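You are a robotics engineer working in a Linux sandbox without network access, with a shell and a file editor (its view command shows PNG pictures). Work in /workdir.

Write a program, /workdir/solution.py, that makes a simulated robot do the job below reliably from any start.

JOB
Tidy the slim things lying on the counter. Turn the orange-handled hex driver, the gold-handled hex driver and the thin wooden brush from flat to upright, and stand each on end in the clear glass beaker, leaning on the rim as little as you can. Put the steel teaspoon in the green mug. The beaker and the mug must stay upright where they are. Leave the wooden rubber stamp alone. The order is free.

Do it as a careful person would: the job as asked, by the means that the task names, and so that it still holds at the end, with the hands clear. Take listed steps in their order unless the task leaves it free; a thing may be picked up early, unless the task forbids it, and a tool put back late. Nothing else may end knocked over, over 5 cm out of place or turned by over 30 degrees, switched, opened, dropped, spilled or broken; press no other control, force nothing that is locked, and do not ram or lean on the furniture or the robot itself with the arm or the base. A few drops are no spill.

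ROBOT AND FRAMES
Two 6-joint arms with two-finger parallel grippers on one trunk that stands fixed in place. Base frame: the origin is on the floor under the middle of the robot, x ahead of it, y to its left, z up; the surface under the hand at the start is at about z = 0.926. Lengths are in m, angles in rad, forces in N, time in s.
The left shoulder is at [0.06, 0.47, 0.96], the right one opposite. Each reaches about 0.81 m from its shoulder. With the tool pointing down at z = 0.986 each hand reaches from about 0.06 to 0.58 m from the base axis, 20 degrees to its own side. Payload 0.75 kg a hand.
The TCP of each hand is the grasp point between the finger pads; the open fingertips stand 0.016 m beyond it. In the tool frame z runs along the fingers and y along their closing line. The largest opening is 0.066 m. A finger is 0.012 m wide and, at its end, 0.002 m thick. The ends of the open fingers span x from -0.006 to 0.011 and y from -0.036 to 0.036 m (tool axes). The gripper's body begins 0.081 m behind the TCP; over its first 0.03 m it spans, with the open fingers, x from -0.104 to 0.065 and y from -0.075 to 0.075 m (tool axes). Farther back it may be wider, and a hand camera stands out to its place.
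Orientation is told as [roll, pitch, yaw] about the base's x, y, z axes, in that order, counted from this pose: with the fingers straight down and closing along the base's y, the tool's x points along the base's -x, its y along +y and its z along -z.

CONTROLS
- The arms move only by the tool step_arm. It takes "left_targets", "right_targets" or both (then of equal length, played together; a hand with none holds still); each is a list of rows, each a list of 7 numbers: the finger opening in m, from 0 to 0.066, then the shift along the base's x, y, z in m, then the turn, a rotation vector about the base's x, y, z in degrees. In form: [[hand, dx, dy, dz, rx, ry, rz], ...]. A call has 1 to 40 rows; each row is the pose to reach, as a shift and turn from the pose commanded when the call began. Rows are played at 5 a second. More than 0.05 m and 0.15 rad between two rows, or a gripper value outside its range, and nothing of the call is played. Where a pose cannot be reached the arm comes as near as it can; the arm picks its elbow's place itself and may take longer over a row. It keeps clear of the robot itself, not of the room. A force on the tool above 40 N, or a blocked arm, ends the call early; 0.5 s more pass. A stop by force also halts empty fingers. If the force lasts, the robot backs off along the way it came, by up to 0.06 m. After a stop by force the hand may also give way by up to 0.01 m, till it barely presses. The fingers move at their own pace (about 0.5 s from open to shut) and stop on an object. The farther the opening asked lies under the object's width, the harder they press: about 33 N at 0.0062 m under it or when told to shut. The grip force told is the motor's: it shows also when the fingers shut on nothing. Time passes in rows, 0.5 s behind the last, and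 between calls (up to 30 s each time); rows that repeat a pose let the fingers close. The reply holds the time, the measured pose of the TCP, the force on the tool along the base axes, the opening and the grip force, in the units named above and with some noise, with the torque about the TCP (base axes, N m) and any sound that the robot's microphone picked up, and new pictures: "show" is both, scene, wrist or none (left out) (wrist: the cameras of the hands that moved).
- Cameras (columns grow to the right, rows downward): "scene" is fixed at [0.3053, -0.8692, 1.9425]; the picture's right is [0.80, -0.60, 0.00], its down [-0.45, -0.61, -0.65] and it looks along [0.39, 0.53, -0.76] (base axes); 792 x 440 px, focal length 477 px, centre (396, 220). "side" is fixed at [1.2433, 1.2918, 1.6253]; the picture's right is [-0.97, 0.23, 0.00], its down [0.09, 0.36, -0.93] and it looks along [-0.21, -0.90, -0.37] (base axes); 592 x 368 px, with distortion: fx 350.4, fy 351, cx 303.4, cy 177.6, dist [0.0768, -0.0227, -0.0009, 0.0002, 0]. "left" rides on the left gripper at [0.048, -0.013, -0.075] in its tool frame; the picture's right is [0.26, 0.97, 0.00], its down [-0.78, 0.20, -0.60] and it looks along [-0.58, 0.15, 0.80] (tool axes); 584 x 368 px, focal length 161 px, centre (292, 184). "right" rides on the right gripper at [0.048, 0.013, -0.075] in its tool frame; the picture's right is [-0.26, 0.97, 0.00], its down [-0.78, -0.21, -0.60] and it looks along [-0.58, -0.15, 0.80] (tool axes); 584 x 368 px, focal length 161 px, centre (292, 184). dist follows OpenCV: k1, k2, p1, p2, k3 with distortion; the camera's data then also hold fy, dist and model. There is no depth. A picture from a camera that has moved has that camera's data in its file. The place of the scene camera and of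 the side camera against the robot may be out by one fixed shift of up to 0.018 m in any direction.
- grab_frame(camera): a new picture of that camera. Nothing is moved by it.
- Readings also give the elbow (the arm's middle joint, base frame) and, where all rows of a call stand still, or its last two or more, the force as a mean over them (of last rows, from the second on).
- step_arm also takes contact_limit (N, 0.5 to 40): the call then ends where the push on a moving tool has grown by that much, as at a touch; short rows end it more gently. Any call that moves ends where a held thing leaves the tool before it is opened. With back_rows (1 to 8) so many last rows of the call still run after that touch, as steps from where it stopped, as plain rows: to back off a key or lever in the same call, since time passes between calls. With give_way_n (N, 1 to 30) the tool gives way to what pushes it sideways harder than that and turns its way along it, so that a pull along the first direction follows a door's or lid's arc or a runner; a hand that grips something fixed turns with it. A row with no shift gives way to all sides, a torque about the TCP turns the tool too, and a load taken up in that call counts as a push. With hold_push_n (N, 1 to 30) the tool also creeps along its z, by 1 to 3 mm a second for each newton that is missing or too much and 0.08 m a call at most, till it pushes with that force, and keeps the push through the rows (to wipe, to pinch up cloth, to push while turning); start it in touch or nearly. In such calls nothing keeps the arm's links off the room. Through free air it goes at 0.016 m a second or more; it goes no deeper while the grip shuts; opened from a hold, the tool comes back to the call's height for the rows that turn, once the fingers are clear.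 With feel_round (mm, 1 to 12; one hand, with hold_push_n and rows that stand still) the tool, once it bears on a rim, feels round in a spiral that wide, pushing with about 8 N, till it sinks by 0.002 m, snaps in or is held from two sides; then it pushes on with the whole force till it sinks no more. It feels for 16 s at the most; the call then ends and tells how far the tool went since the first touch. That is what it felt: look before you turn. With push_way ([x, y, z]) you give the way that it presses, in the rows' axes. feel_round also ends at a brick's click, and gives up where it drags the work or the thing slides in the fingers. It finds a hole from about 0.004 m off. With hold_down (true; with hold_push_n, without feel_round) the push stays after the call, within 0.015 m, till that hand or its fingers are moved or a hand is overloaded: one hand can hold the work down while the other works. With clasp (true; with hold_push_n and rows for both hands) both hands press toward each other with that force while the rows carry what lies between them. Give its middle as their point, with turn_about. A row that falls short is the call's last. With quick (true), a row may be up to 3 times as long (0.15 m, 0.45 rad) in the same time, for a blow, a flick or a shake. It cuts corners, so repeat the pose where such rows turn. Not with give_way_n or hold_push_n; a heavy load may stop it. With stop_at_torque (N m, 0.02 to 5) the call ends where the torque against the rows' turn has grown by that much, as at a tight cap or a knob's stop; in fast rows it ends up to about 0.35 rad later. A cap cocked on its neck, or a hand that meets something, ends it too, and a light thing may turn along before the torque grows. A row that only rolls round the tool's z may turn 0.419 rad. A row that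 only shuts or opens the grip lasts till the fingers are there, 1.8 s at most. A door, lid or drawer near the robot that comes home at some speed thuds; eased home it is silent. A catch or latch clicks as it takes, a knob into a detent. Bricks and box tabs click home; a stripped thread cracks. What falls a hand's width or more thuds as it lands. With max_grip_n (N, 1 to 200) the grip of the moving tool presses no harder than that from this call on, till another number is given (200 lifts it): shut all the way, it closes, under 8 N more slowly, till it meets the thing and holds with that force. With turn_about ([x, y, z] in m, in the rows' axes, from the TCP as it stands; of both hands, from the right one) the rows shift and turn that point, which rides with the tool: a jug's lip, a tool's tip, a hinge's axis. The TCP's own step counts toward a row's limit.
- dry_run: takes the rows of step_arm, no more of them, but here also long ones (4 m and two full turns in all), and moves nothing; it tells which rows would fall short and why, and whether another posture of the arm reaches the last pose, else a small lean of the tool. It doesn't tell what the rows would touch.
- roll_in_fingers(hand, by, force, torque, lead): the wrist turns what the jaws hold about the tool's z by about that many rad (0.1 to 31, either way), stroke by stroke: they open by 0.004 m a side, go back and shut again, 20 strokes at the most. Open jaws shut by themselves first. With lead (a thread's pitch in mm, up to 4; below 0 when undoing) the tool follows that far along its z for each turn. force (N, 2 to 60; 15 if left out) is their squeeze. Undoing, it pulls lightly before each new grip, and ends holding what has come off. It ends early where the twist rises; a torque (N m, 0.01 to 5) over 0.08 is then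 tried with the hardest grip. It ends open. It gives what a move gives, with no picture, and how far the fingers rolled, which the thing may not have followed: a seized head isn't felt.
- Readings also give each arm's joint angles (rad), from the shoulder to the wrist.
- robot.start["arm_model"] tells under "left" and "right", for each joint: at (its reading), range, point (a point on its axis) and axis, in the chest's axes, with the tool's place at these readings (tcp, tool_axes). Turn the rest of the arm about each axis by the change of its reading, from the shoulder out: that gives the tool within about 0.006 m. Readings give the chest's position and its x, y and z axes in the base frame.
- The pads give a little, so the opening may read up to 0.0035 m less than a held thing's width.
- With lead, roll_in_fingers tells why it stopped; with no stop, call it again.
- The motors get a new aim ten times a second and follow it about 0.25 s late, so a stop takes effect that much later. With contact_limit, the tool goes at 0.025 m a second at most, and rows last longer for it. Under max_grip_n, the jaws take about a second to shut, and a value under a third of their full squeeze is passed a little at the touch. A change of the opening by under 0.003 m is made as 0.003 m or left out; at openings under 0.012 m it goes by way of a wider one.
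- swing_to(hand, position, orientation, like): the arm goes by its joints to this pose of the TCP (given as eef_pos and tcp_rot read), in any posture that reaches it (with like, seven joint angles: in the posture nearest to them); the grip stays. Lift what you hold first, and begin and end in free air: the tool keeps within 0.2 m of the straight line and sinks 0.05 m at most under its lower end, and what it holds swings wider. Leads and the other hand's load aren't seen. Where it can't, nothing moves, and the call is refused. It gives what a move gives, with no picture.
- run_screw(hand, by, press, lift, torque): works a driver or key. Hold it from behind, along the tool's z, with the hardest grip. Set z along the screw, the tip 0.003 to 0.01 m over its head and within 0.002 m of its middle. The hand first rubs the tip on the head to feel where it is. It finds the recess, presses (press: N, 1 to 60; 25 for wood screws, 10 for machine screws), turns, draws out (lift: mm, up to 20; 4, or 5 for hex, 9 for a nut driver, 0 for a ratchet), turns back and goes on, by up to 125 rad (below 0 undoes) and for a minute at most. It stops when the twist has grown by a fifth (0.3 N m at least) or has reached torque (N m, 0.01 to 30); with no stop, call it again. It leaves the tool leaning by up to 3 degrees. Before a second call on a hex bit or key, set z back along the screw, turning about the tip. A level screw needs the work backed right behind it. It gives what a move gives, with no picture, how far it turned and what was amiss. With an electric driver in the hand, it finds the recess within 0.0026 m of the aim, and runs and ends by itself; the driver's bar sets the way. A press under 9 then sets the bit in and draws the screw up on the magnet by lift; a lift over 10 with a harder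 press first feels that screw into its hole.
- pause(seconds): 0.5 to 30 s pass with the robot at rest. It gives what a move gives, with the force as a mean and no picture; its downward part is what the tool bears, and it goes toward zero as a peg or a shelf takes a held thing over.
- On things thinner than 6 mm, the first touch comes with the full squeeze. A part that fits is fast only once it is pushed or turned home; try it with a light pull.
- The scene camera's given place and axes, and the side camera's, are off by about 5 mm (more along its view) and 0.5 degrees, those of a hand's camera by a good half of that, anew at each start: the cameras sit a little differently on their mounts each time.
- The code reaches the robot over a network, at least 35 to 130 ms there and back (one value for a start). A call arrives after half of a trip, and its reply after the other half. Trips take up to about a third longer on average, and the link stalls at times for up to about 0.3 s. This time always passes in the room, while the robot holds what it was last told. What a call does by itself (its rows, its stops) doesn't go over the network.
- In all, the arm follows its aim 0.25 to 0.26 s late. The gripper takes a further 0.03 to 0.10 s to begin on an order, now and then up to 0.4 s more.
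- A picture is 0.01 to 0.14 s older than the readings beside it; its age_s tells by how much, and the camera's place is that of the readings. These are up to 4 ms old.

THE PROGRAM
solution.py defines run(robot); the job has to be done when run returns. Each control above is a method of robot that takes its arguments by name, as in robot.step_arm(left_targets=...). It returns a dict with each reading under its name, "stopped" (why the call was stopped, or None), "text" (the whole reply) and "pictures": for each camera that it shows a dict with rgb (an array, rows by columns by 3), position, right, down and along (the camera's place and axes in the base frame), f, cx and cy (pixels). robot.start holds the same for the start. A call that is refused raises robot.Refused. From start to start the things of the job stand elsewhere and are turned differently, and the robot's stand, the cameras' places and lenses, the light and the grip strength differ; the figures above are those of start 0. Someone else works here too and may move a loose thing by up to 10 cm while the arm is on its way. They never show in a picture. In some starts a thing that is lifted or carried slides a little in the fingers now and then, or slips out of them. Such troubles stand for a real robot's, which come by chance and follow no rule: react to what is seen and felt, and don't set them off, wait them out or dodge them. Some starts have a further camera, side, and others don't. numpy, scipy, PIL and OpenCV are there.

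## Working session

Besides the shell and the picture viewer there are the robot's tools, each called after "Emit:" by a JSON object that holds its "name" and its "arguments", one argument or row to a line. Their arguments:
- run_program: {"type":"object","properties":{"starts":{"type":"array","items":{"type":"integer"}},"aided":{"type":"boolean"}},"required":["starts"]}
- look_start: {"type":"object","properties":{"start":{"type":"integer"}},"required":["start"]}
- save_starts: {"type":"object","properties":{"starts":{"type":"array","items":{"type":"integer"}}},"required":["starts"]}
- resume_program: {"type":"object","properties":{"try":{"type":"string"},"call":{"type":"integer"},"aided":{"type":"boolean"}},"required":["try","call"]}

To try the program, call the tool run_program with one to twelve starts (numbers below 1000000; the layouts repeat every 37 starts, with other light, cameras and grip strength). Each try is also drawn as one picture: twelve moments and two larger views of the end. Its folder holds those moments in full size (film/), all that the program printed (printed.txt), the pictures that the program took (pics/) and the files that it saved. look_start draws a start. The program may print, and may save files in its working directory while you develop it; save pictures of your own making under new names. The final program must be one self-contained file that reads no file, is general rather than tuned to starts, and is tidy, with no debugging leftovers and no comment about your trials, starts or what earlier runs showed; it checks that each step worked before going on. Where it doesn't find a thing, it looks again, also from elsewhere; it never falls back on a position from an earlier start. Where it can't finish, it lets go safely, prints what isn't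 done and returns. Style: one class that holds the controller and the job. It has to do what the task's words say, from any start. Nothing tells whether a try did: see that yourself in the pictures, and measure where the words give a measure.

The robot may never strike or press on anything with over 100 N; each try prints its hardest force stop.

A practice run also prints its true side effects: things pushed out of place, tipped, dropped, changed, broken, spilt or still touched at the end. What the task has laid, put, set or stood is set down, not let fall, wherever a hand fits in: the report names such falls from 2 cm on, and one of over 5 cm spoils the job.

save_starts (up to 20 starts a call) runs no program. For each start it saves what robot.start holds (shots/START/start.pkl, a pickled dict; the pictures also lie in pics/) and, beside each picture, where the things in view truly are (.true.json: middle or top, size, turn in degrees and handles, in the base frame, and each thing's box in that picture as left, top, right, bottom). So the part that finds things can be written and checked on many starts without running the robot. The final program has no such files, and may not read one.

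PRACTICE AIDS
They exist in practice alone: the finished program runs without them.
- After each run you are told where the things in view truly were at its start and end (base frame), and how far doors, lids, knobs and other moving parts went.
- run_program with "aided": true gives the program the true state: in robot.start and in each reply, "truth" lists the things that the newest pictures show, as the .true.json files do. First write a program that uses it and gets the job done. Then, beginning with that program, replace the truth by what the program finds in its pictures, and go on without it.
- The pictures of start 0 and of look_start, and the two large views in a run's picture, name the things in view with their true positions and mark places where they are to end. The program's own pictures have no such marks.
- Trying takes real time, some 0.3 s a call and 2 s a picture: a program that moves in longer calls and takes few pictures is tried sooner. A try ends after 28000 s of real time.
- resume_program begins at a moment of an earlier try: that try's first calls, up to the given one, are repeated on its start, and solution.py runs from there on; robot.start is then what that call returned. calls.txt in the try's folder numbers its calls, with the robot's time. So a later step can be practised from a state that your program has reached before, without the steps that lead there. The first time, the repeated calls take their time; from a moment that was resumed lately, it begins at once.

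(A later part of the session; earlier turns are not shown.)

```bash
cd /workdir; cat src/b_vision.py; cat dev/t18.py dev/rp.py
```

```text
# The things

# A thing is 'lying', 'held', 'standing' on its foot or, like the spoon, just 'inside' its vessel.
# It is 'lost' while it has to be looked for, and 'missing' if that was in vain.
# A slim thing's origin is its foot, the end it will stand on, and its x runs along it.
# Its shape tells what it looks like and how it is handled:
#   bars     stripes of one colour: point, direction, half sizes, colour, contrast
#   ends     where a stripe stops: point, way out, radius, offset aside, colour, contrast
#   spots    points that have a colour, or with a negative weight lack it: point, colour, weight
#   seed     a colour to look for, and a point that has it
#   loyalty  how much better it has to show elsewhere to be taken as moved
#   bulk     what to keep clear of: point, radius, rise
#   cover    what hides other things: point, radius
#   holds    where it can be pinched: point, width, cost
ORANGE, GOLD, WOOD, GREEN, WARM, DARK, STEEL, SHINY = range(8)


def bars(first, last, count, radius, colour, contrast, direction=X):
    return [[*(along * direction), *direction, radius, radius, radius, colour, contrast]
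            for along in np.linspace(first, last, count)]


def beads(first, last, radius):
    count = int((last - first) / 0.011)
    return [[along, 0, 0, radius, radius]
            for along in np.linspace(first + radius, last - radius, count)]


def new_shape(**parts):
    """A shape with these parts, and the usual ones for the rest."""
    tables = {'bars': 11, 'ends': 10, 'spots': 5, 'bulk': 5, 'holds': 5}
    parts.update({name: np.reshape(parts.get(name, []), (-1, width))
                  for name, width in tables.items()})
    parts['cover'] = np.reshape(parts.get('cover', parts['bulk'][:, :4]), (-1, 4))
    usual = {'length': 0.0, 'height': 0.0, 'round': False, 'vessel': None, 'loyalty': 1.4}
    return Record(**{**usual, **parts})


def driver_shape(colour):
    """A hex driver: a handle of this colour at the foot, and a thin brass shaft."""
    return new_shape(
        length=0.165, height=0.008, vessel='beaker', loyalty=1.1, seed=(colour, 0.041 * X),
        bars=bars(0.009, 0.077, 7, 0.0088, colour, 0.7) + bars(0.099, 0.156, 5, 0.0017, WARM, 0.25),
        ends=[[along, 0, 0, *out, 0.0055, aside, colour, 0.7]
              for along, out in ((0.0005, -X), (0.087, X)) for aside in (-0.004, 0.004)
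              ] + [[0.1627, 0, 0, *X, 0.001, 0, WARM, 0.2]],
        spots=[[-0.014, 0, 0, colour, -1.0]],
        bulk=beads(0, 0.088, 0.0095) + beads(0.087, 0.165, 0.003),
        holds=[[0.122, 0, 0, 0.0034, 0], [0.134, 0, 0, 0.0034, 1], [0.11, 0, 0, 0.0034, 1],
               [0.15, 0, 0, 0.0034, 3], [0.06, 0, 0, 0.018, 0], [0.02, 0, 0, 0.017, 1]])


def spoon_point(along):
    """A point of the spoon's middle line, which arches between the bowl and the handle's end."""
    return [along, 0, np.interp(along, [0.03, 0.055, 0.08, 0.1, 0.12],
                                [0, 0.0035, 0.0015, -0.0026, -0.0045])]


WORK_AREA = np.column_stack(combinations(np.linspace(0.35, 0.78, 6), np.linspace(-0.75, 0.55, 14),
                                         [COUNTER]))
RIM_RADIUS, RIM_HEIGHT = 0.0345, 0.094
MUG_HANDLE = np.array([[55, 0, 80], [68, 0, 73], [72, 0, 58], [64, 0, 40], [52, 0, 28]]) / 1000
RODS = ('orange driver', 'gold driver', 'brush')
ORDER = (*RODS, 'spoon')
RING = level(np.linspace(0, 2 * np.pi, 20, endpoint=False))
SHAPES = {
    'orange driver': driver_shape(ORANGE),
    'gold driver': driver_shape(GOLD),
    'brush': new_shape(
        length=0.159, height=0.0055, vessel='beaker', loyalty=1.1, seed=(WOOD, 0.055 * X),
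        bars=bars(0.007, 0.103, 8, 0.0055, WOOD, 0.6) + bars(0.142, 0.152, 2, 0.006, WARM, 0.12),
        ends=[[0, 0, 0, *-X, 0.005, 0, WOOD, 0.6], [0.114, 0, 0, *X, 0, 0, WOOD, 0.6]],
        spots=[[-0.011, 0, 0, WOOD, -1.0], [0.125, 0, 0, WOOD, -2.0]],
        bulk=beads(0, 0.159, 0.007),
        holds=[[0.123, 0, 0, 0.014, 0], [0.108, 0, 0, 0.013, 1], [0.07, 0, 0, 0.012, 0],
               [0.04, 0, 0, 0.011, 1], [0.015, 0, 0, 0.011, 3]]),
    'spoon': new_shape(
        length=0.14, height=0.007, vessel='mug', seed=(STEEL, 0.022 * X),
        bars=[[*spoon_point(along), *X, 0, *section, 0.45]
              for stations, *section in (((0.012, 0.018, 0.024, 0.03), 0.0135, 0.004, STEEL),
                                         ((0.055, 0.07, 0.085), 0.0025, 0.0015, SHINY),
                                         ((0.1, 0.111, 0.122, 0.132), 0.004, 0.0015, SHINY))
              for along in stations],
        ends=[[0, 0, 0, *-X, 0, 0, STEEL, 0.45], [*spoon_point(0.14), *X, 0, 0, SHINY, 0.45]],
        spots=[[-0.01, 0, 0, STEEL, -1.0], [*spoon_point(0.149), STEEL, -1.0]],
        bulk=beads(0, 0.055, 0.015) + beads(0.05, 0.14, 0.006),
        holds=[[*spoon_point(0.098), 0.007, 0], [*spoon_point(0.108), 0.008, 1.5],
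               [*spoon_point(0.07), 0.005, 0]]),
    'beaker': new_shape(
        round=True, floor=0.004, seed=(None, RIM_RADIUS * X + RIM_HEIGHT * Z),
        bars=[[*(RIM_RADIUS * out + RIM_HEIGHT * Z), *np.cross(Z, out), *[0.0008] * 3, DARK, 0.15]
              for out in RING],
        bulk=[[0, 0, 0, 0.038, 0.095]], cover=[]),
    'mug': new_shape(
        round=True, floor=0.01, seed=(GREEN, 0.02 * Z),
        bars=bars(0.01, 0.035, 4, 0.039, GREEN, 0.7, Z),
        ends=[[0, 0, z, *out, radius * np.cos(angle), radius * np.sin(angle), GREEN, 0.7]
              for z, out, radius in ((0.004, -Z, 0.038), (0.095, Z, -0.039))
              for angle in (-0.6, 0, 0.6)],
        bulk=[[0, 0, 0, 0.04, 0.095], [0.048, 0, 0, 0.01, 0.088], [0.066, 0, 0, 0.012, 0.085]],
        cover=[[0, 0, 0.018, 0.043], [0, 0, 0.048, 0.043], [0, 0, 0.078, 0.043],
               [0.058, 0, 0.068, 0.021], [0.055, 0, 0.04, 0.021]]),
    'stamp': new_shape(
        seed=(WOOD, 0.01 * Z),
        spots=([[0, 0, z, WOOD, 1.0] for z in (0.025, 0.04, 0.055, 0.068)]
               + [[x, y, 0.012, WOOD, 0.6] for x in (-0.022, 0.022) for y in (-0.008, 0.008)]
               + [[*(0.05 * out + 0.01 * Z), WOOD, -0.3] for out in RING[::4]]),
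        bulk=[[0, 0, 0, 0.038, 0.03], [0, 0, 0, 0.02, 0.08]],
        cover=[[0, 0, 0.012, 0.036], [0, 0, 0.055, 0.025]]),
}


def resting(shape, place):
    """The pose of a thing that rests on the counter at x, y and a heading."""
    height = np.full(place.shape[:-1] + (1,), COUNTER + shape.height)
    return frame(np.concatenate([place[..., :2], height], axis=-1), turn(Z, place[..., 2]))


def at_rest(shape):
    return 'lying' if shape.length else 'standing'


def middle(thing):
    return placed(thing.pose, thing.shape.length / 2 * X[None])[0]


def whereabouts(thing):
    return CENTRE if thing.pose is None else middle(thing)


def tips(thing):
    return placed(thing.pose, np.outer([0, thing.shape.length], X))


def displacement(thing, former_tips):
    return np.linalg.norm(tips(thing) - former_tips, axis=1).max()


def lean(thing):
    """A slim thing's angle from upright."""
    return np.arccos(np.clip(thing.pose[2, 0], -1, 1))


# Finding shapes in pictures

def project(camera, points):
    """Pixels and depths of points; a batch of cameras broadcasts against them."""
    local = apply(transposed(camera.axes), points - camera.eye)
    depth = local[..., 2]
    return camera.centre + camera.focal * local[..., :2] / np.maximum(depth, 1e-3)[..., None], depth


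def back_project(camera, pixels, height):
    """Where the rays through these pixels come down to a height; NaN where they do not."""
    rays = np.c_[(pixels - camera.centre) / camera.focal, np.ones(len(pixels))] @ camera.axes.T
    drop = np.where(rays[:, 2] < -0.05, rays[:, 2], np.nan)
    return camera.eye + rays * ((height - camera.eye[2]) / drop)[:, None]


def look_up(image, pixels, depth, outside):
    """The image's values at the nearest pixels."""
    column, row = np.moveaxis(np.rint(np.clip(pixels, -9, 9999)).astype(int), -1, 0)
    inside = ((column >= 0) & (column < image.shape[1]) & (row >= 0) & (row < image.shape[0])
              & (depth > 0.02))
    return np.where(inside, image[row * inside, column * inside], outside)


def finger_shape(camera, opening):
    """The edges of the open fingertips in the tool frame, as the hand's own camera sees them."""
    stations = [(a, b, share) for a, b in ((1, 0), (2, 3)) for share in (0.07, 0.15, 0.25, 0.35)]
    stations += [(1, 2, share) for share in (0.3, 0.5, 0.7)]
    ends = []
    for side in (1, -1):
        corners = (FINGER_OUTLINE + [0, opening / 2, 0]) * [1, side, 1]
        for a, b, share in stations:
            point = corners[a] + share * (corners[b] - corners[a])
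            out = unit(np.cross(corners[b] - corners[a], point - camera.eye))
            out *= np.sign(out @ (point - corners.mean(axis=0)))
            ends.append([*point, *out, 0, 0, 0, 0.5])
    return new_shape(ends=ends)


def colour_maps(rgb, counter, hidden):
    """How far each pixel has each colour, with the counter's pixels taken as grey."""
    image = cv2.GaussianBlur(rgb.astype(np.float32), (0, 0), 0.6)
    pixels = image[counter]
    brightness = pixels.sum(axis=1)
    low, high = np.percentile(brightness, [55, 88])
    grey = np.median(pixels[(brightness >= low) & (brightness <= high)], axis=0)
    red, green, blue = np.moveaxis(image / np.maximum(grey, 1), -1, 0)
    warm = (red - blue) / (red + blue + 0.1)
    hue = (red - green) / np.maximum(red - blue, 0.03) + 0.15 * warm
    clipped = ramp(image[..., 0], 235, 250)
    cool = np.maximum(red, blue)
    greenness = (green - cool) / (green + cool + 0.1)
    light = (red + green + blue) / 3
    coloured = np.maximum(ramp(warm, 0.15, 0.3), ramp(greenness, 0.08, 0.16))
    plain = ((light > 0.4) & (light < 1.4) & (coloured < 0.3) & ~hidden).astype(np.float32)
    around = ((cv2.blur(light * plain, (71, 71)) + 0.01) / (cv2.blur(plain, (71, 71)) + 0.01))
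    steel = ramp(light / around, 0.9, 0.35) * (1 - coloured)
    shiny = np.maximum(steel, ramp(light / around, 1.1, 1.6) * (1 - coloured))
    return np.stack([
        ramp(warm, 0.15, 0.7) * ramp(hue, 0.6, 0.68),
        ramp(warm * (1 + 0.6 * clipped), 0.1, 0.42) * ramp(hue, 0.5, 0.45)
        * np.maximum(ramp(hue, 0.18, 0.28), clipped),
        ramp(warm, 0.07, 0.34) * ramp(hue, 0.43, 0.49) * ramp(hue, 0.69, 0.61),
        ramp(greenness, 0.03, 0.2),
        np.clip(warm, 0, 0.6),
        -np.log(light + 0.1),
        *(cv2.morphologyEx(metal.astype(np.float32), cv2.MORPH_CLOSE, np.ones((3, 3)))
          for metal in (steel, shiny))]).astype(np.float16)


def sample(view, colour, points):
    """A view's colour maps at points in its camera's frame; NaN where it does not see."""
    depth = np.maximum(points[..., 2], 1e-3)
    height, width = view.maps.shape[1:]
    centre, focal = view.camera.centre, view.camera.focal
    column = np.clip(centre[0] + focal * points[..., 0] / depth, 0, width - 1.01)
    row = np.clip(centre[1] + focal * points[..., 1] / depth, 0, height - 1.01)
    left, top = column.astype(np.int32), row.astype(np.int32)
    right, below = column - left, row - top
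    index = (colour.astype(np.int32) * height + top) * width + left
    upper, lower = (view.maps.take(start) * (1 - right) + view.maps.take(start + 1) * right
                    for start in (index, index + width))
    return np.where(depth > 0.02, upper * (1 - below) + lower * below, np.nan)


def in_camera(view, poses):
    """Poses in a view's camera frame, and the camera's place in the frames of the poses."""
    relative = np.linalg.inv(frame(view.camera.eye, view.camera.axes)) @ poses
    eye = -apply(transposed(relative[..., :3, :3]), relative[..., :3, 3])
    return relative.astype(np.float32), eye[..., None, :].astype(np.float32)


def crossing(view, points, along, across):
    """The picture's normal to a line, and the step across the line that is one pixel along it."""
    depth = np.maximum(points[..., 2:], 0.02)
    along, across = (way[..., :2] - points[..., :2] * way[..., 2:] / depth
                     for way in (along, across))
    normal = unit(along[..., ::-1] * np.float32([-1, 1]))
    slant = np.maximum(np.abs(dot(normal, across)), 0.1)
    return normal, depth[..., 0] / (view.camera.focal * slant)


def end_edges(ends, eye):
    """Where the ends' outlines lie for an eye, the way along them and the way out across them."""
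    sight, outward = unit(ends[:, :3] - eye), ends[:, 3:6]
    facing = dot(sight, outward)[..., None]
    away = unit(sight - facing * outward)
    along = np.cross(outward, away)
    return (ends[:, :3] - ends[:, 6:7] * np.sign(facing) * away + ends[:, 7:8] * along,
            along, unit(outward - facing * sight))


def likeness(views, shape, poses):
    """How well a shape shows at these poses where it can be seen, and how much of it can."""
    bar, end, spot = (part.astype(np.float32) for part in (shape.bars, shape.ends, shape.spots))
    worth = np.r_[np.ones(len(bar)), np.full(len(end), 0.6), spot[:, 4]]
    total = seen = 0
    distances = [np.linalg.norm(poses[..., :3, 3] - view.camera.eye, axis=-1) for view in views]
    weights = (np.maximum(np.min(distances, axis=0), 0.3) / np.maximum(distances, 0.3)) ** 2
    for view, weight in zip(views, weights):
        relative, eye = in_camera(view, poses)
        across = unit(np.cross(bar[:, 3:6], bar[:, :3] - eye))
        half = np.linalg.norm(across * bar[:, 6:9], axis=-1)
        points, axes = placed(relative, bar[:, :3]), transposed(relative[..., :3, :3])
        across = across @ axes
        pixel = crossing(view, points, bar[:, 3:6] @ axes, across)[1]
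        inner, outer = np.maximum(0.55 * half, 0.8 * pixel), 1.15 * half + 2.6 * pixel
        left, right, *inside = (sample(view, bar[:, 9], points + offset[..., None] * across)
                                for offset in (-outer, outer, -inner, 0 * inner, inner))
        wide = ramp(half / pixel, 0.5, 2.5)
        stripe = (wide * np.mean(inside, axis=0) + (1 - wide) * np.max(inside, axis=0)
                  - np.where(bar[:, 9] >= STEEL, np.maximum(left, right), np.fmax(left, right)))
        stripe = np.clip(stripe / (bar[:, 10] * np.clip(half / pixel, 0.6, 1)), 0, 1)
        edges, _, out = end_edges(end, eye)
        edges = edges @ axes + relative[..., None, :3, 3]
        out = out @ axes * (0.001 + 1.5 * edges[..., 2:] / view.camera.focal)
        step = sample(view, end[:, 8], edges - out) - sample(view, end[:, 8], edges + out)
        marked = sample(view, spot[:, 3], placed(relative, spot[:, :3]))
        shown = np.concatenate([stripe, np.clip(step / end[:, 9], 0, 1), marked], axis=-1)
        total += weight * (np.nan_to_num(shown) @ worth)
        seen += weight * (np.isfinite(shown) @ worth.clip(0))
    whole = worth.clip(0).sum()
    return total / (seen + 0.2 * (whole - seen).clip(0)), seen / whole


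def evidence(like, seen):
    """A likeness, counted the more, the more of the shape it rests on."""
    return like * np.sqrt(seen / (seen + 1.5))


def trace(view, shape, pose, reach):
    """Find a shape's bars and ends within some pixels of where a pose puts them.

    Each mark is a point of the shape, the pixel found, the picture's normal there and a doubt.
    """
    relative, eye = in_camera(view, pose)
    bar, end = shape.bars, shape.ends
    edges, edgeways, out = end_edges(end, eye)
    local = np.r_[bar[:, :3], edges]
    across = np.r_[unit(np.cross(bar[:, 3:6], bar[:, :3] - eye)), out]
    half = np.r_[np.linalg.norm(across[:len(bar)] * bar[:, 6:9], axis=-1), np.zeros(len(end))]
    colour, contrast = np.r_[bar[:, 9:], end[:, 8:]].T
    along = np.r_[bar[:, 3:6], edgeways] @ relative[:3, :3].T
    points, across = placed(relative, local), across @ relative[:3, :3].T
    normal, pixel = crossing(view, points, along, across)
    half = np.where(half > 0, np.maximum(half / pixel, 0.7), 0)
    blur = np.maximum(0.9, 0.18 * half)
    steps = np.linspace(-1, 1, 91) * (half + reach + 2.5 * blur)[:, None]
    profile = sample(view, colour[:, None],
                     points[:, None] + (steps * pixel[:, None])[..., None] * across[:, None])
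    shifts = np.linspace(-reach, reach, 61)
    slopes = []
    for side in (1, -1):
        lag = (steps[:, None] - shifts[:, None] - side * half[:, None, None]) / blur[:, None, None]
        kernel = -side * lag * np.exp(-lag ** 2 / 2)
        kernel -= kernel.mean(axis=-1, keepdims=True)
        slopes.append(2 * apply(kernel, profile) / np.abs(kernel).sum(axis=-1))
    response = np.where(half[:, None] > 0, (slopes[0] + slopes[1]) / 2, slopes[0])
    peak = np.argmax(np.nan_to_num(response), axis=1)
    rows = np.arange(len(peak))
    weaker = np.where(half > 0, np.minimum(*slopes)[rows, peak], response[rows, peak])
    good = (weaker > 0.25 * contrast) & (peak > 0) & (peak < len(shifts) - 1)
    found = points + (shifts[peak] * pixel)[:, None] * across
    found = view.camera.centre + view.camera.focal * found[:, :2] / np.maximum(found[:, 2:], 0.02)
    doubt = np.hypot(0.35, np.where(half > 0, 0.0003 / pixel + 0.03 * half, 0.0008 / pixel))
    return np.c_[local, found, normal, doubt][good]


def misfit(camera, points, marks):
    """How far points project from their marks, in units of the marks' doubt."""
    return dot(project(camera, points)[0] - marks[:, 3:5], marks[:, 5:7]) / marks[:, 7]


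def trust(residual):
    """The weight of a mark in a fit, which falls off for outliers."""
    return 1 / (1 + (residual / 2) ** 2)


def fit(views, shape, pose, spread, pivot, reaches=(4, 2.5, 2)):
    """The pose near this one that best fits the marks traced in the views, and the marks."""
    change = np.zeros(6)
    for reach in reaches:
        marks = [trace(view, shape, nudged(pose, change * spread, pivot), reach) for view in views]
        for _ in range(4):
            trials = nudged(pose, (change + 1e-3 * np.eye(7, 6, -1)) * spread, pivot)
            residual = np.concatenate([misfit(view.camera, placed(trials, found[:, :3]), found)
                                       for view, found in zip(views, marks)], axis=1)
            slope = (residual[1:] - residual[0]) / 1e-3
            weighted = slope * trust(residual[0] * 2 / reach)
            change -= np.linalg.solve(weighted @ slope.T + np.eye(6),
                                      weighted @ residual[0] + change)
    return nudged(pose, change * spread, pivot), marks


def climb(views, shape, poses, spread, pivot, random):
    """The best pose that a random search finds from these, its likeness and its share seen."""
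    for scale in (1, 0.6, 0.35, 0.2, 0):
        like, seen = likeness(views, shape, poses)
        order = np.argsort(-evidence(like, seen))[:int(4 + 30 * scale)]
        if scale:
            changes = random.normal(0, scale, (len(order), 500 // len(order), 6)) * spread
            changes[:, 0] = 0
            poses = nudged(poses[order, None], changes, pivot).reshape(-1, 4, 4)
    return poses[order[0]], like[order[0]], seen[order[0]]


def identify(views, shape, expected, suggest, spread, pivot, loyalty, random):
    """Fit a shape from an expected pose, if any, or from the poses that suggest() gives.

    Those have to do better by the factor loyalty. Its likeness is 0 if it is not seen well enough.
    """
    def fitted(start, enough):
        pose = fit(views, shape, start, spread, pivot, (5, 3, 2))[0] if len(shape.bars) else start
        like, seen = likeness(views, shape, pose)
        return pose, like * (like > enough and seen > 0.3), evidence(like, seen)

    pose, like, support = (None, 0, 0) if expected is None else fitted(expected, 0.45)
    if like * loyalty < 1 and len(others := suggest()):
        start = climb(views, shape, others, spread, pivot, random)[0]
        other = fitted(start, 0.45 if expected is None else 0.55)
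        if other[1] and other[2] > support * loyalty:
            return other[:2]
    return pose, like


def candidates(view, shape, centre, radius):
    """Poses on the counter that the coloured pixels of a view suggest within a circle."""
    colour, anchor = shape.seed
    if colour is None:
        dark = np.nan_to_num(view.maps[DARK], nan=2.0).astype(np.float32)
        strength = 4 * cv2.morphologyEx(dark, cv2.MORPH_TOPHAT, np.ones((7, 7), np.uint8))
        strength *= (view.maps[WARM] < 0.15) & (view.maps[GREEN] < 0.3)
    else:
        strength = np.nan_to_num(view.maps[colour])
    rows, columns = np.nonzero((strength > 0.5) & view.near_plain)
    points = back_project(view.camera, np.c_[columns, rows], COUNTER + shape.height + anchor[2])
    rays = points - view.camera.eye
    points = points[(np.linalg.norm(points[:, :2] - centre[:2], axis=1) < radius + 0.06)
                    & ((BOUNDS[0] < points[:, :2]) & (points[:, :2] < BOUNDS[1])).all(axis=1)
                    & (np.linalg.norm(rays, axis=1) < 0.7) & (unit(rays)[:, 2] < -0.22)]
    for cell in 0.005 * 1.2 ** np.arange(30):
        cells = np.unique(np.floor(points[:, :2] / cell), axis=0, return_index=True)[1]
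        if len(cells) <= 250:
            break
    angles = np.linspace(0, 2 * np.pi, 60 if anchor[0] else 16, endpoint=False)
    index, angle = combinations(cells, angles)
    origins = points[index] - anchor[0] * level(angle)
    return resting(shape, np.c_[origins[:, :2], angle * (not shape.round)])
from rp import *
r=Run(sys.argv[1]); s=r.restore(len(r.log)-1); h=sys.argv[2]
for i in range(int(sys.argv[3]),int(sys.argv[4])):
    n,k,rep,e=r.calls[i]
    if rep is None or n=='grab_frame': print(i+1,n,e); continue
    s.reply=rep; p,R=s.tool(h)
    print(i+1,n,len(k.get(h+'_targets',[])),s.joints(h).round(3),p.round(3),'tip%.1f'%((p+R@FINGER_HULL[0,0])[2]*1e3-926),rep[h+'_wrist_force'],(rep['stopped'] or '')[:30],rep['time'])
from off import *
np.set_printoptions(suppress=True,linewidth=200,legacy='1.25')
class Run:
    def __init__(r,name):
        r.dir=glob.glob(f'/workdir/runs/{name}*')[0]; D=pickle.load(open(r.dir+'/log.pkl','rb')); r.log,r.calls,r.start=D['log'],D['calls'],D['start']; r.s=Tidier(r)
    def grab_frame(r,camera): return r.cur
    def restore(r,i):
        e=r.log[i]; s=r.s; s.reply=e['reply']; s.surveyed=True
        for n,(st,p) in e['things'].items(): s.things[n].state=st; s.things[n].pose=None if p is None else p.copy()
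        s.footprints=[p for t in s.things.values() if t.pose is not None for p in placed(t.pose,np.outer([0,t.shape.length],X))[:,:2]]
        for h,a in e['arms'].items():
            A=s.arms[h]; A.error=a['error']; A.shift=a['shift']; L=a['load']; A.load=L and Record(thing=s.things[L['name']],**{k:v for k,v in L.items() if k!='name'})
        return s
    def view(r,i,cal=None):
        s=r.restore(i); e=r.log[i]; r.cur=r.calls[e['call']][2]
        if cal is not None:
            for h,a in r.log[cal]['arms'].items(): s.arms[h].error=a['error']; s.arms[h].shift=a['shift']
        v=s.snapshot(e['hand']); v.truth=r.cur.get('truth'); v.index=i; return v
    def case(r,i):
        "views of entry i and the state before it"
        V=[r.view(j,i) for j in r.log[i]['views']]; return r.restore(i-1),V
    def show(r,i,size=150,scale=3,pose=None,channel=None):
        e=r.log[i]; s,V=r.case(i); n=e['name']; pose=e['things'][n][1] if pose is None else pose
        return [crop(v,n,pose,'#%d %s %s'%(i,e['kind'],np.round(e['like'],2)),size,scale,channel) for v in V]
def crop(v,n,pose,txt='',size=150,scale=3,channel=None):
    sh=SHAPES[n]; c=project(v.camera,placed(pose,(sh.length/2*X+(0 if sh.length else 0.05*Z))[None]))[0][0]
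    w=Record(**vars(v))
    if channel is not None: w.rgb=np.repeat((np.nan_to_num(v.maps[channel],nan=0.3).clip(0,1)*255)[...,None],3,2).astype(np.uint8)
    else: w.rgb=np.where(np.isnan(v.maps[0])[...,None],v.rgb//2+[0,0,40],v.rgb).astype(np.uint8)
    im=draw(w,[(n,pose,'')],[trace(v,sh,pose,2.5)] if len(sh.bars) else [],scale)
    x,y=int(np.clip(c[0]-size/2,0,584-size))*scale,int(np.clip(c[1]-size/2,0,368-size))*scale
    im=im[y:y+size*scale,x:x+size*scale].copy(); cv2.putText(im,txt,(3,12),0,0.45,(0,255,255),1); return im
if __name__=='__main__':
    r=Run(sys.argv[1]); size=int(sys.argv[2]); ims=[im for i in sys.argv[3:] for im in r.show(int(i),size,max(1,450//size))]
    sheet(ims,'/workdir/dev/a.png',min(4,len(ims)))
```

```bash
cd /workdir; grep -n "plan\|PRINT" runs/023_start68/trace.txt | head -30; echo; tail -5 runs/023_start68/trace.txt; echo; grep -n "plan\|PRINT" runs/023_start64/trace.txt
```

```text
11:46 plan orange driver right 3.4 s60 p-10 r-7  shift
27:74 plan orange driver right 0.2 s122 p22 r0  
61:121 PRINT orange driver: it cannot be lined up
68:133 plan orange driver right 0.2 s122 p22 r0  
106:179 plan gold driver right 4.1 s122 p30 r-22  
130:220 PRINT gold driver: the right arm cannot follow the line
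133:248 PRINT gold driver: the right arm stopped in row 1 (right hand): the force on the tool passed its limit at 40 N (the readings are from after the stop); the commanded pose is now the measured one
137:258 PRINT gold driver: row 1 steps farther than a row can; nothing moved
138:259 PRINT gold driver: the right arm stopped (right hand): the force on the tool passed its limit at 40 N (the readings are from after the stop); the commanded pose is now the measured one
142:269 PRINT gold driver: row 1 steps farther than a row can; nothing moved
146:279 PRINT gold driver: row 1 steps farther than a row can; nothing moved
149:289 PRINT gold driver: the right arm stopped (right hand): the force on the tool passed its limit at 40 N (the readings are from after the stop); the commanded pose is now the measured one
152:297 PRINT gold driver: the right arm stopped in row 2 (right hand): the force on the tool passed its limit at 40 N (the readings are from after the stop); the commanded pose is now the measured one
155:306 PRINT brush: the right arm stopped (right hand): the force on the tool passed its limit at 40 N (the readings are from after the stop); the commanded pose is now the measured one
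159:316 PRINT brush: row 1 steps farther than a row can; nothing moved
163:327 PRINT brush: row 1 steps farther than a row can; nothing moved
165:333 PRINT brush: the right arm stopped (right hand): the force on the tool passed its limit at 40 N (the readings are from after the stop); the commanded pose is now the measured one
168:342 PRINT brush: the right arm stopped (right hand): the force on the tool passed its limit at 40 N (the readings are from after the stop); the commanded pose is now the measured one
171:351 PRINT brush: the right arm stopped (right hand): the force on the tool passed its limit at 40 N (the readings are from after the stop); the commanded pose is now the measured one
173:357 PRINT brush: the right arm stopped (right hand): the force on the tool passed its limit at 40 N (the readings are from after the stop); the commanded pose is now the measured one
176:367 PRINT brush: the right arm stopped (right hand): the force on the tool passed its limit at 40 N (the readings are from after the stop); the commanded pose is now the measured one
178:373 PRINT spoon: the right arm stopped (right hand): the force on the tool passed its limit at 40 N (the readings are from after the stop); the commanded pose is now the measured one
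182:384 PRINT spoon: row 1 steps farther than a row can; nothing moved
184:389 PRINT spoon: the right arm stopped (right hand): the force on the tool passed its limit at 40 N (the readings are from after the stop); the commanded pose is now the measured one
187:399 PRINT spoon: the right arm stopped (right hand): the force on the tool passed its limit at 47 N (the readings are from after the stop); the commanded pose is now the measured one
191:410 PRINT spoon: row 1 steps farther than a row can; nothing moved
195:420 PRINT spoon: row 1 steps farther than a row can; nothing moved
197:426 PRINT spoon: the right arm stopped (right hand): the force on the tool passed its limit at 40 N (the readings are from after the stop); the commanded pose is now the measured one
201:436 PRINT spoon: row 1 steps farther than a row can; nothing moved
204:445 PRINT orange driver: the right arm stopped (right hand): the force on the tool passed its limit at 40 N (the readings are from after the stop); the commanded pose is now the measured one

  File "/workdir/dev/rec.py", line 11, in call
    if len(calls)>=CAP: raise KeyError('cap')
                        ^^^^^^^^^^^^^^^^^^^^^
KeyError: 'cap'
650 clock {'swing_to': (282, 1437), 'step_arm': (242, 2963), 'grab_frame': (109, 198)} wall 4715 cpu 91 sim 940.0 rss 267 began 10:14:22

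11:44 plan orange driver left 3.4 s122 p30 r-7 flip 
21:58 PRINT orange driver: it has slipped out of the fingers
26:69 plan orange driver left 2.9 s122 p30 r0  
54:120 plan gold driver left 1.6 s122 p37 r-7  
94:175 plan brush right 0.7 s123 p22 r0  
136:226 plan spoon right 5.0 s70 p-10 r0  shift
146:243 PRINT spoon: it has slipped out of the fingers
151:250 plan spoon right 5.0 s70 p-10 r0  shift
167:274 plan spoon right 2.1 s98 p15 r0  
187:315 PRINT spoon: the mug has been moved
194:330 plan spoon left 16.2 s70 p-20 r7  shift
198:335 PRINT spoon: it is not where it was
202:340 plan spoon left 16.0 s70 p-10 r0  shift
218:364 plan spoon left 15.9 s70 p-10 r0  shift
234:388 plan spoon left 15.9 s70 p-10 r0  shift
250:412 plan spoon left 15.9 s70 p-10 r0  shift
266:436 plan spoon left 15.9 s70 p-10 r0  shift
282:460 plan spoon left 15.9 s70 p-10 r0  shift
292:474 PRINT spoon: it has slipped out of the fingers
297:482 plan spoon left 15.9 s70 p-10 r0  shift
313:506 plan spoon left 15.9 s70 p-10 r0  shift
323:520 PRINT spoon: it has slipped out of the fingers
328:527 plan spoon left 15.9 s70 p-10 r0  shift
344:551 plan spoon left 15.9 s70 p-10 r0  shift
360:575 plan spoon left 15.9 s70 p-10 r0  shift
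376:599 plan spoon left 15.9 s70 p-10 r0  shift
392:624 PRINT Not done: the spoon is lying, not in the mug.
```

```bash
cd /workdir; grep -n "plan\|PRINT" runs/023_start96/trace.txt; echo; grep -n "plan\|PRINT" runs/023_start67/trace.txt; echo;  grep -n "plan\|PRINT" runs/023_start69/trace.txt
```

```text
11:47 plan orange driver left 5.0 s122 p-8 r7  
41:102 plan gold driver left 2.0 s122 p7 r7  
54:123 PRINT gold driver: no way into the beaker
60:134 plan gold driver left 1.9 s122 p7 r0  
89:194 plan spoon right 7.5 s70 p24 r20 flip shift
99:214 PRINT spoon: the fingers missed it
102:219 plan spoon right 7.5 s70 p24 r20 flip shift
112:232 PRINT spoon: the fingers missed it
115:236 plan spoon right 7.6 s70 p33 r26 flip shift
121:243 PRINT spoon: it is not where it was
125:249 plan spoon right 7.6 s70 p33 r26 flip shift
131:256 PRINT spoon: it is not where it was
135:261 plan spoon right 7.6 s70 p33 r26 flip shift
141:268 PRINT spoon: it is not where it was
145:273 plan spoon right 7.7 s70 p33 r26 flip shift
151:280 PRINT spoon: it is not where it was
155:286 plan spoon right 7.7 s70 p10 r23 flip shift
171:318 plan spoon right 2.2 s98 p15 r0  
199:375 plan brush right 9.6 s123 p36 r20 flip shift
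215:428 PRINT brush: it is not where it was
218:433 plan brush left 1.9 s123 p15 r0  
229:450 PRINT brush: it has slipped out of the fingers
232:460 plan brush left 2.0 s123 p7 r7  

11:46 plan orange driver left 0.4 s122 p22 r-7  
39:87 plan gold driver left 0.8 s122 p15 r7  
49:106 PRINT gold driver: it has slipped out of the fingers
54:113 plan gold driver left 0.9 s122 p15 r7  
106:186 plan brush right 7.7 s40 p-30 r0  shift
122:211 plan brush left 1.6 s123 p30 r0  
126:216 PRINT brush: it is not where it was
130:222 plan brush left 1.0 s123 p30 r0  
141:238 PRINT brush: it has slipped out of the fingers
144:245 plan brush left 1.0 s123 p30 r0  
178:292 plan spoon right 6.0 s70 p-10 r-15 flip shift
194:325 PRINT spoon: it is not where it was
197:330 plan spoon right 2.2 s98 p15 r0  
210:350 PRINT spoon: no way into the mug
216:361 plan spoon right 2.1 s98 p15 r0  

11:42 plan orange driver right 1.8 s122 p15 r-15  
35:82 PRINT orange driver: the beaker has been moved
42:111 plan orange driver right 0.3 s122 p22 r0  
73:156 plan gold driver left 4.7 s60 p-10 r0  shift
89:190 plan gold driver right 1.2 s122 p22 r0  
118:231 plan brush right 1.4 s123 p30 r0  
153:285 plan spoon right 2.2 s98 p15 r0  
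```

```bash
cd /workdir; sed -n 100,140p runs/023_start68/trace.txt | cut -c1-220; cd dev; OMP_NUM_THREADS=1 python t18.py 023_start68 right 180 265
```

```text
172 glide right [ 0.691 -0.378  1.056] err [ 1.9 -1.6  6.4] [ 0.4 -0.4 -0.3] tipz 126.8 F [10.6, -0.2, 10.6]
174 #103 locate beaker True [] [ 0.694  -0.3887  0.926 ] [1. 0. 0.]
174 #104 measure orange driver True [] tip in thing [121.8  -0.   -3.7] pitch 21.6 yaw 0.2 foot [ 7.2 13.1  5. ] lean [0.7 0.6]
176 grip right 0.0145 0.0145 tipz 126.6
177 glide right [ 0.653 -0.403  1.081] err [-0.3  0.  -1.3] [-0.1  0.1  0. ] tipz 144.3 F [20.8, 0.0, -0.5]
179 #107 inspect orange driver True [] foot [ 7.  12.7  4.9] lean [0.1 0.4]
179 plan gold driver right 4.1 s122 p30 r-22  
182 grip left 0.066 0.066 tipz 280.2
183 grip right 0.026 0.0255 tipz 144.9
185 #109 locate gold driver True [] [ 0.7682 -0.2425  0.934 ] [-0.805  0.593  0.   ]
187 glide right [ 0.648 -0.167  0.96 ] err [1.5 0.3 0.6] [ 0.2 -0.2  0.1] tipz 21.9 F [-18.7, -12.2, -2.6]
188 #111 locate gold driver True [] [ 0.7682 -0.2423  0.934 ] [-0.805  0.594  0.   ]
189 grip right 0.0134 0.0135 tipz 21.9
191 glide right [ 0.658 -0.168  0.947] err [1.4 1.3 0.2] [ 0.4 -0.4 -0. ] tipz 8.7 F [-4.6, -1.7, 2.6]
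193 glide right [ 0.66  -0.168  0.941] err [0.1 0.9 3. ] [ 0.1 -0.1  0.3] tipz 5.2 F [17.9, 12.4, -2.0]
194 grip right 0.0 0.0025 tipz 5.1
195 glide right [ 0.648 -0.167  0.985] err [ 0.2 -0.5 -2.7] [-0.1  0.  -0.1] tipz 43.6 F [3.1, 0.9, -8.3]
206 #114 locate beaker True [] [ 0.6937 -0.3888  0.926 ] [1. 0. 0.]
206 #115 measure gold driver True [] tip in thing [120.7  -0.4  -2.7] pitch 29.8 yaw 0.2 foot [-55.8 -41.2 107.3] lean [-0.2  0.2]
208 glide right [ 0.693 -0.407  1.168] err [ 0.6 -0.3  1.3] [ 0.3  0.1 -0.3] tipz 232.0 F [-2.7, -1.6, -9.4]
210 #118 locate beaker False [] [ 0.6937 -0.3888  0.926 ] [1. 0. 0.]
210 #119 locate beaker True [] [ 0.6918 -0.3864  0.926 ] [1. 0. 0.]
210 #120 measure gold driver True [] tip in thing [120.3  -1.6 -10.1] pitch 42.1 yaw 1.5 foot [ 28.5 -10.6 112.3] lean [-11.7  -3.7]
212 glide right [ 0.701 -0.402  1.17 ] err [ 0.4 -0.4 -0.1] [-0.3  0.2  0. ] tipz 230.1 F [-15.9, 0.5, -6.7]
214 #123 locate beaker False [] [ 0.6918 -0.3864  0.926 ] [1. 0. 0.]
214 #124 locate beaker True [] [ 0.693  -0.3891  0.926 ] [1. 0. 0.]
214 #125 measure gold driver True [] tip in thing [121.   -1.6  -9.9] pitch 41.3 yaw 1.5 foot [  5.9 -13.1 109.4] lean [0.9 0.6]
218 glide right [ 0.701 -0.405  1.119] err [ 0.1 -0.8 -0.3] [-0.1 -0.1 -0.1] tipz 179.7 F [26.5, 0.3, 7.2]
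220 #128 locate beaker True [] [ 0.6933 -0.3892  0.926 ] [1. 0. 0.]
220 #129 measure gold driver True [] tip in thing [121.6  -1.7 -13.5] pitch 53.7 yaw 2.9 foot [31.  -9.  58.1] lean [-12.1  -3.3]
220 PRINT gold driver: the right arm cannot follow the line
221 glide right [ 0.701 -0.402  1.17 ] err [-0.4 -1.2 -1.5] [-0.1  0.2  0.1] tipz 228.7 F [-24.5, -0.5, -13.8]
247 glide right [ 0.653 -0.154  0.935] err [-2.1  6.1 20.9] [ 1.  -1.3  0.7] tipz 22.9 F [-20.6, -10.9, 24.2]
248 PRINT gold driver: the right arm stopped in row 1 (right hand): the force on the tool passed its limit at 40 N (the readings are from after the stop); the commanded pose is now the measured one
250 glide right [ 0.645 -0.151  0.966] err [-0.5  0.2  1.3] [ 0.3  0.1 -0.1] tipz 33.6 F [-2.8, -5.0, -8.5]
255 glide right [ 0.653 -0.154  0.935] err [-1.6  7.  19.8] [ 1.  -1.3  1. ] tipz 21.7 F [3.3, 11.0, 29.8]
257 glide right [ 0.661 -0.157  0.929] err [-3.6 11.6 24.7] [ 2.1 -1.7  1.1] tipz 21.0 F [-15.5, -2.1, 29.7]
258 PRINT gold driver: row 1 steps farther than a row can; nothing moved
259 PRINT gold driver: the right arm stopped (right hand): the force on the tool passed its limit at 40 N (the readings are from after the stop); the commanded pose is now the measured one
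261 glide right [ 0.645 -0.151  0.966] err [ 0.3 -0.1 -1.8] [0.4 0.  0.1] tipz 30.5 F [24.2, 19.8, -2.2]
266 glide right [ 0.653 -0.154  0.935] err [-2.5  8.2 19.9] [ 1.  -1.3  1.2] tipz 21.9 F [7.5, 15.1, 32.4]
181 step_arm 0 [-0.065  0.265  1.569  1.25   0.567 -1.405] [ 0.652 -0.404  1.08 ] tip140.2 [14.5, -0.6, -1.4]  380.8
182 step_arm 0 [-0.065  0.264  1.571  1.25   0.567 -1.405] [ 0.652 -0.404  1.08 ] tip139.9 [13.0, 0.0, -1.2]  381.9
183 step_arm 2 [-0.065  0.264  1.571  1.25   0.567 -1.405] [ 0.652 -0.404  1.08 ] tip139.9 [1.0, 0.7, 0.7]  383.9
184 step_arm 26 [ 0.595  0.695  0.904 -0.424  1.044 -1.649] [ 0.631 -0.168  0.983] tip46.3 [-21.1, -15.9, -5.4]  389.9
185 grab_frame None
186 step_arm 6 [ 0.579  0.775  0.841 -0.426  1.018 -1.649] [ 0.648 -0.168  0.959] tip22.4 [-23.3, -14.7, -3.2]  392.1
187 step_arm 2 [ 0.579  0.785  0.819 -0.424  1.03  -1.653] [ 0.65  -0.167  0.96 ] tip23.4 [-18.7, -12.2, -2.6]  393.1
188 grab_frame None
189 step_arm 2 [ 0.579  0.785  0.819 -0.424  1.03  -1.653] [ 0.65  -0.167  0.96 ] tip23.4 [-19.4, -12.4, -2.0]  394.6
190 step_arm 4 [ 0.574  0.831  0.78  -0.422  1.028 -1.66 ] [ 0.657 -0.166  0.946] tip8.7 [-26.2, -15.4, -3.2]  396.0
191 step_arm 2 [ 0.571  0.833  0.775 -0.421  1.019 -1.655] [ 0.659 -0.166  0.947] tip10.1 [-4.6, -1.7, 2.6]  397.1
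192 step_arm 5 [ 0.571  0.846  0.764 -0.428  1.016 -1.655] [ 0.662 -0.166  0.943] tip6.8 [-16.7, -8.8, 0.7]  398.7
193 swing_to 0 [ 0.569  0.841  0.77  -0.419  1.019 -1.665] [ 0.66  -0.167  0.943] tip6.7 [17.9, 12.4, -2.0]  399.6
194 step_arm 2 [ 0.567  0.84   0.771 -0.419  1.023 -1.665] [ 0.66  -0.169  0.943] tip6.6 [14.0, 9.6, 0.9]  401.2
195 step_arm 10 [ 0.581  0.784  0.747 -0.412  1.105 -1.682] [ 0.649 -0.168  0.982] tip45.1 [3.1, 0.9, -8.3]  403.9
196 swing_to 0 [ 0.579  0.778  0.744 -0.41   1.093 -1.691] [ 0.651 -0.167  0.988] tip51.4 [1.3, 1.1, -7.1]  404.9
197 step_arm 6 [ 0.525  0.693  0.691 -0.389  0.913 -1.803] [ 0.685 -0.176  1.087] tip154.5 [-1.5, 0.0, -7.8]  406.8
198 swing_to 0 [ 0.482  0.642  0.737 -0.328  0.878 -1.735] [ 0.688 -0.196  1.103] tip170.1 [31.4, 17.4, 10.3]  407.7
199 swing_to 0 [ 0.433  0.59   0.789 -0.255  0.848 -1.653] [ 0.689 -0.219  1.116] tip182.4 [30.7, 15.3, 10.6]  408.6
200 swing_to 0 [ 0.412  0.569  0.806 -0.22   0.841 -1.6  ] [ 0.689 -0.228  1.123] tip188.1 [30.3, 15.0, 10.7]  409.5
201 swing_to 0 [ 0.363  0.515  0.86  -0.147  0.81  -1.522] [ 0.689 -0.251  1.137] tip201.7 [29.7, 12.1, 11.6]  410.4
202 swing_to 0 [ 0.342  0.487  0.892 -0.115  0.794 -1.477] [ 0.687 -0.262  1.143] tip207.1 [29.4, 11.7, 10.7]  411.3
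203 step_arm 22 [-0.082  0.148  1.372  0.637  0.731 -0.726] [ 0.629 -0.433  1.165] tip223.6 [21.6, -0.3, 4.9]  416.3
204 step_arm 0 [-0.084  0.145  1.377  0.639  0.731 -0.724] [ 0.628 -0.434  1.165] tip223.2 [15.2, -0.1, 2.7]  423.8
205 grab_frame None
206 grab_frame None
207 step_arm 14 [-0.017  0.396  1.005  0.499  0.806 -0.543] [ 0.693 -0.408  1.165] tip222.6 [-20.5, 0.7, -9.7]  428.0
208 step_arm 2 [-0.016  0.396  0.995  0.496  0.805 -0.525] [ 0.693 -0.408  1.169] tip227.2 [-2.7, -1.6, -9.4]  429.1
209 grab_frame None
210 grab_frame None
211 step_arm 7 [ 0.01   0.686  0.37   0.291  1.307 -0.281] [ 0.701 -0.403  1.168] tip224.1 [-24.0, -1.7, -12.1]  431.8
212 step_arm 2 [ 0.01   0.724  0.29   0.291  1.349 -0.272] [ 0.701 -0.403  1.17 ] tip225.8 [-15.9, 0.5, -6.7]  433.0
213 grab_frame None
214 grab_frame None
215 swing_to 0 [ 0.009  0.609  0.585  0.312  1.18  -0.333] [ 0.702 -0.403  1.148] tip204.1 [36.1, 1.1, 15.0]  434.9
216 swing_to 0 [ 0.005  0.553  0.761  0.335  1.058 -0.384] [ 0.702 -0.405  1.127] tip183.3 [34.6, 0.8, 12.1]  435.9
217 swing_to 0 [ 0.002  0.536  0.829  0.354  1.007 -0.408] [ 0.702 -0.406  1.117] tip172.9 [33.1, 0.7, 10.6]  436.8
218 swing_to 0 [ 0.002  0.529  0.836  0.354  1.    -0.405] [ 0.702 -0.406  1.119] tip175.3 [26.5, 0.3, 7.2]  437.6
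219 grab_frame None
220 grab_frame None
221 step_arm 11 [ 0.007  0.686  0.37   0.3    1.309 -0.288] [ 0.7   -0.404  1.168] tip224.3 [-24.5, -0.5, -13.8]  441.3
222 step_arm 0 [ 0.009  0.691  0.361  0.298  1.312 -0.286] [ 0.701 -0.403  1.168] tip224.2 [-11.9, 0.2, -5.7]  448.2
223 step_arm 12 [ 0.215  0.567  0.34   0.077  0.97  -0.764] [ 0.688 -0.316  1.307] tip370.1 [-0.4, 0.6, -7.2]  451.9
224 swing_to 0 [ 0.236  0.564  0.386  0.042  0.932 -0.766] [ 0.693 -0.307  1.296] tip359.2 [26.9, 5.8, 14.6]  452.9
225 swing_to 0 [ 0.251  0.562  0.393 -0.002  0.93  -0.737] [ 0.693 -0.305  1.295] tip357.6 [-10.0, -3.2, -5.9]  453.7
226 swing_to 0 [ 0.267  0.586  0.4   -0.044  0.927 -0.7  ] [ 0.7   -0.299  1.277] tip339.1 [3.2, -0.7, 8.2]  454.6
227 swing_to 0 [ 0.3    0.599  0.445 -0.131  0.899 -0.627] [ 0.707 -0.288  1.254] tip316.4 [5.3, 1.5, 8.3]  455.6
228 swing_to 0 [ 0.332  0.618  0.471 -0.211  0.883 -0.564] [ 0.712 -0.277  1.234] tip296.5 [6.6, 2.1, 9.4]  456.5
229 swing_to 0 [ 0.365  0.634  0.508 -0.302  0.86  -0.49 ] [ 0.716 -0.265  1.214] tip276.0 [7.2, 3.0, 7.7]  457.4
230 swing_to 0 [ 0.4    0.658  0.518 -0.394  0.855 -0.412] [ 0.718 -0.252  1.198] tip260.2 [3.6, 1.6, 7.8]  458.4
231 swing_to 0 [ 0.433  0.672  0.559 -0.482  0.829 -0.344] [ 0.72  -0.238  1.179] tip241.6 [0.2, -0.7, 5.0]  459.3
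232 swing_to 0 [ 0.468  0.689  0.59  -0.576  0.81  -0.264] [ 0.719 -0.223  1.163] tip225.4 [4.4, 1.1, 7.1]  460.3
233 swing_to 0 [ 0.501  0.707  0.62  -0.658  0.796 -0.204] [ 0.718 -0.208  1.145] tip208.0 [5.2, 3.1, 7.3]  461.2
234 swing_to 0 [ 0.525  0.723  0.646 -0.703  0.827 -0.293] [ 0.713 -0.2    1.122] tip185.2 [5.1, 1.3, 5.2]  462.2
235 swing_to 0 [ 0.539  0.737  0.648 -0.721  0.853 -0.349] [ 0.71  -0.195  1.11 ] tip173.2 [0.3, -0.9, 4.5]  463.1
236 swing_to 0 [ 0.562  0.759  0.656 -0.745  0.89  -0.461] [ 0.705 -0.187  1.089] tip153.0 [3.8, 1.7, 6.0]  464.0
237 swing_to 0 [ 0.585  0.78   0.677 -0.777  0.934 -0.572] [ 0.698 -0.182  1.064] tip128.7 [-17.1, -12.9, -3.5]  464.9
238 swing_to 0 [ 0.609  0.798  0.688 -0.808  0.967 -0.679] [ 0.69  -0.174  1.047] tip112.9 [4.6, 2.8, 5.1]  465.8
239 swing_to 0 [ 0.62   0.806  0.696 -0.824  0.984 -0.731] [ 0.687 -0.172  1.039] tip104.9 [4.5, 2.0, 4.8]  466.7
240 swing_to 0 [ 0.644  0.826  0.709 -0.852  1.025 -0.845] [ 0.678 -0.166  1.02 ] tip87.1 [2.1, 0.9, 4.6]  467.7
241 swing_to 0 [ 0.681  0.855  0.733 -0.901  1.08  -0.997] [ 0.664 -0.158  0.994] tip62.3 [5.3, 3.6, 5.5]  468.6
242 swing_to 0 [ 0.703  0.878  0.742 -0.932  1.122 -1.107] [ 0.655 -0.155  0.978] tip46.8 [-5.6, -5.5, 1.3]  469.5
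243 swing_to 0 [ 0.728  0.901  0.757 -0.965  1.161 -1.21 ] [ 0.645 -0.151  0.961] tip30.5 [-6.5, -7.1, 2.0]  470.4
244 grab_frame None
245 swing_to 0 [ 0.726  0.909  0.77  -0.979  1.119 -1.201] [ 0.649 -0.147  0.954] tip23.9 [11.3, 13.6, 17.2]  471.6
246 swing_to 0 [ 0.724  0.908  0.771 -0.983  1.11  -1.197] [ 0.651 -0.147  0.955] tip25.1 [-1.8, 4.1, 19.8]  472.5
247 swing_to 0 [ 0.724  0.909  0.77  -0.991  1.115 -1.175] [ 0.651 -0.148  0.956] tip26.0 [-20.6, -10.9, 24.2]  473.4
248 step_arm 13 [ 0.724  0.911  0.768 -0.99   1.122 -1.171] [ 0.65  -0.149  0.955] tip25.0 [-11.9, -11.1, -2.9] stopped in row 1 (right hand): 474.1
249 swing_to 0 [ 0.724  0.911  0.766 -0.986  1.122 -1.171] [ 0.65  -0.149  0.955] tip25.1 [-3.4, -3.5, -2.3]  474.9
250 step_arm 4 [ 0.728  0.892  0.756 -0.965  1.161 -1.215] [ 0.645 -0.151  0.967] tip36.7 [-2.8, -5.0, -8.5]  476.4
251 swing_to 0 [ 0.728  0.897  0.754 -0.963  1.161 -1.222] [ 0.645 -0.15   0.964] tip33.9 [2.1, 3.5, 5.1]  477.9
252 grab_frame None
253 swing_to 0 [ 0.726  0.911  0.764 -0.977  1.122 -1.201] [ 0.649 -0.147  0.955] tip24.5 [9.9, 14.0, 16.5]  479.1
254 swing_to 0 [ 0.726  0.911  0.766 -0.983  1.114 -1.197] [ 0.65  -0.146  0.955] tip24.9 [-1.6, 3.9, 20.5]  479.9
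255 swing_to 0 [ 0.724  0.911  0.77  -0.991  1.11  -1.176] [ 0.651 -0.147  0.955] tip24.8 [3.3, 11.0, 29.8]  480.8
256 step_arm 13 [ 0.719  0.929  0.735 -0.981  1.098 -1.187] [ 0.657 -0.144  0.955] tip25.1 [-13.0, -4.4, 17.4]  484.2
257 swing_to 0 [ 0.717  0.93   0.735 -0.979  1.101 -1.18 ] [ 0.657 -0.146  0.954] tip24.0 [-15.5, -2.1, 29.7]  485.1
258 step_arm row 1 steps farther than a row can; nothing moved
259 swing_to 0 [ 0.717  0.93   0.733 -0.972  1.108 -1.182] [ 0.656 -0.146  0.954] tip23.4 [-14.2, -13.1, -3.6] stopped (right hand): the forc 486.2
260 swing_to 0 [ 0.717  0.93   0.733 -0.969  1.108 -1.182] [ 0.656 -0.146  0.953] tip22.9 [-7.2, -5.5, -3.1]  487.2
261 swing_to 0 [ 0.726  0.892  0.766 -0.967  1.15  -1.208] [ 0.646 -0.151  0.964] tip33.6 [24.2, 19.8, -2.2]  488.1
262 step_arm 4 [ 0.73   0.899  0.757 -0.969  1.161 -1.215] [ 0.644 -0.15   0.963] tip32.4 [-10.7, -11.0, 0.7]  490.3
263 grab_frame None
264 swing_to 0 [ 0.726  0.913  0.763 -0.984  1.126 -1.189] [ 0.649 -0.148  0.955] tip24.6 [8.1, 11.9, 19.1]  491.5
265 swing_to 0 [ 0.726  0.913  0.764 -0.988  1.117 -1.187] [ 0.65  -0.147  0.955] tip25.1 [3.6, 8.8, 19.9]  492.3
```

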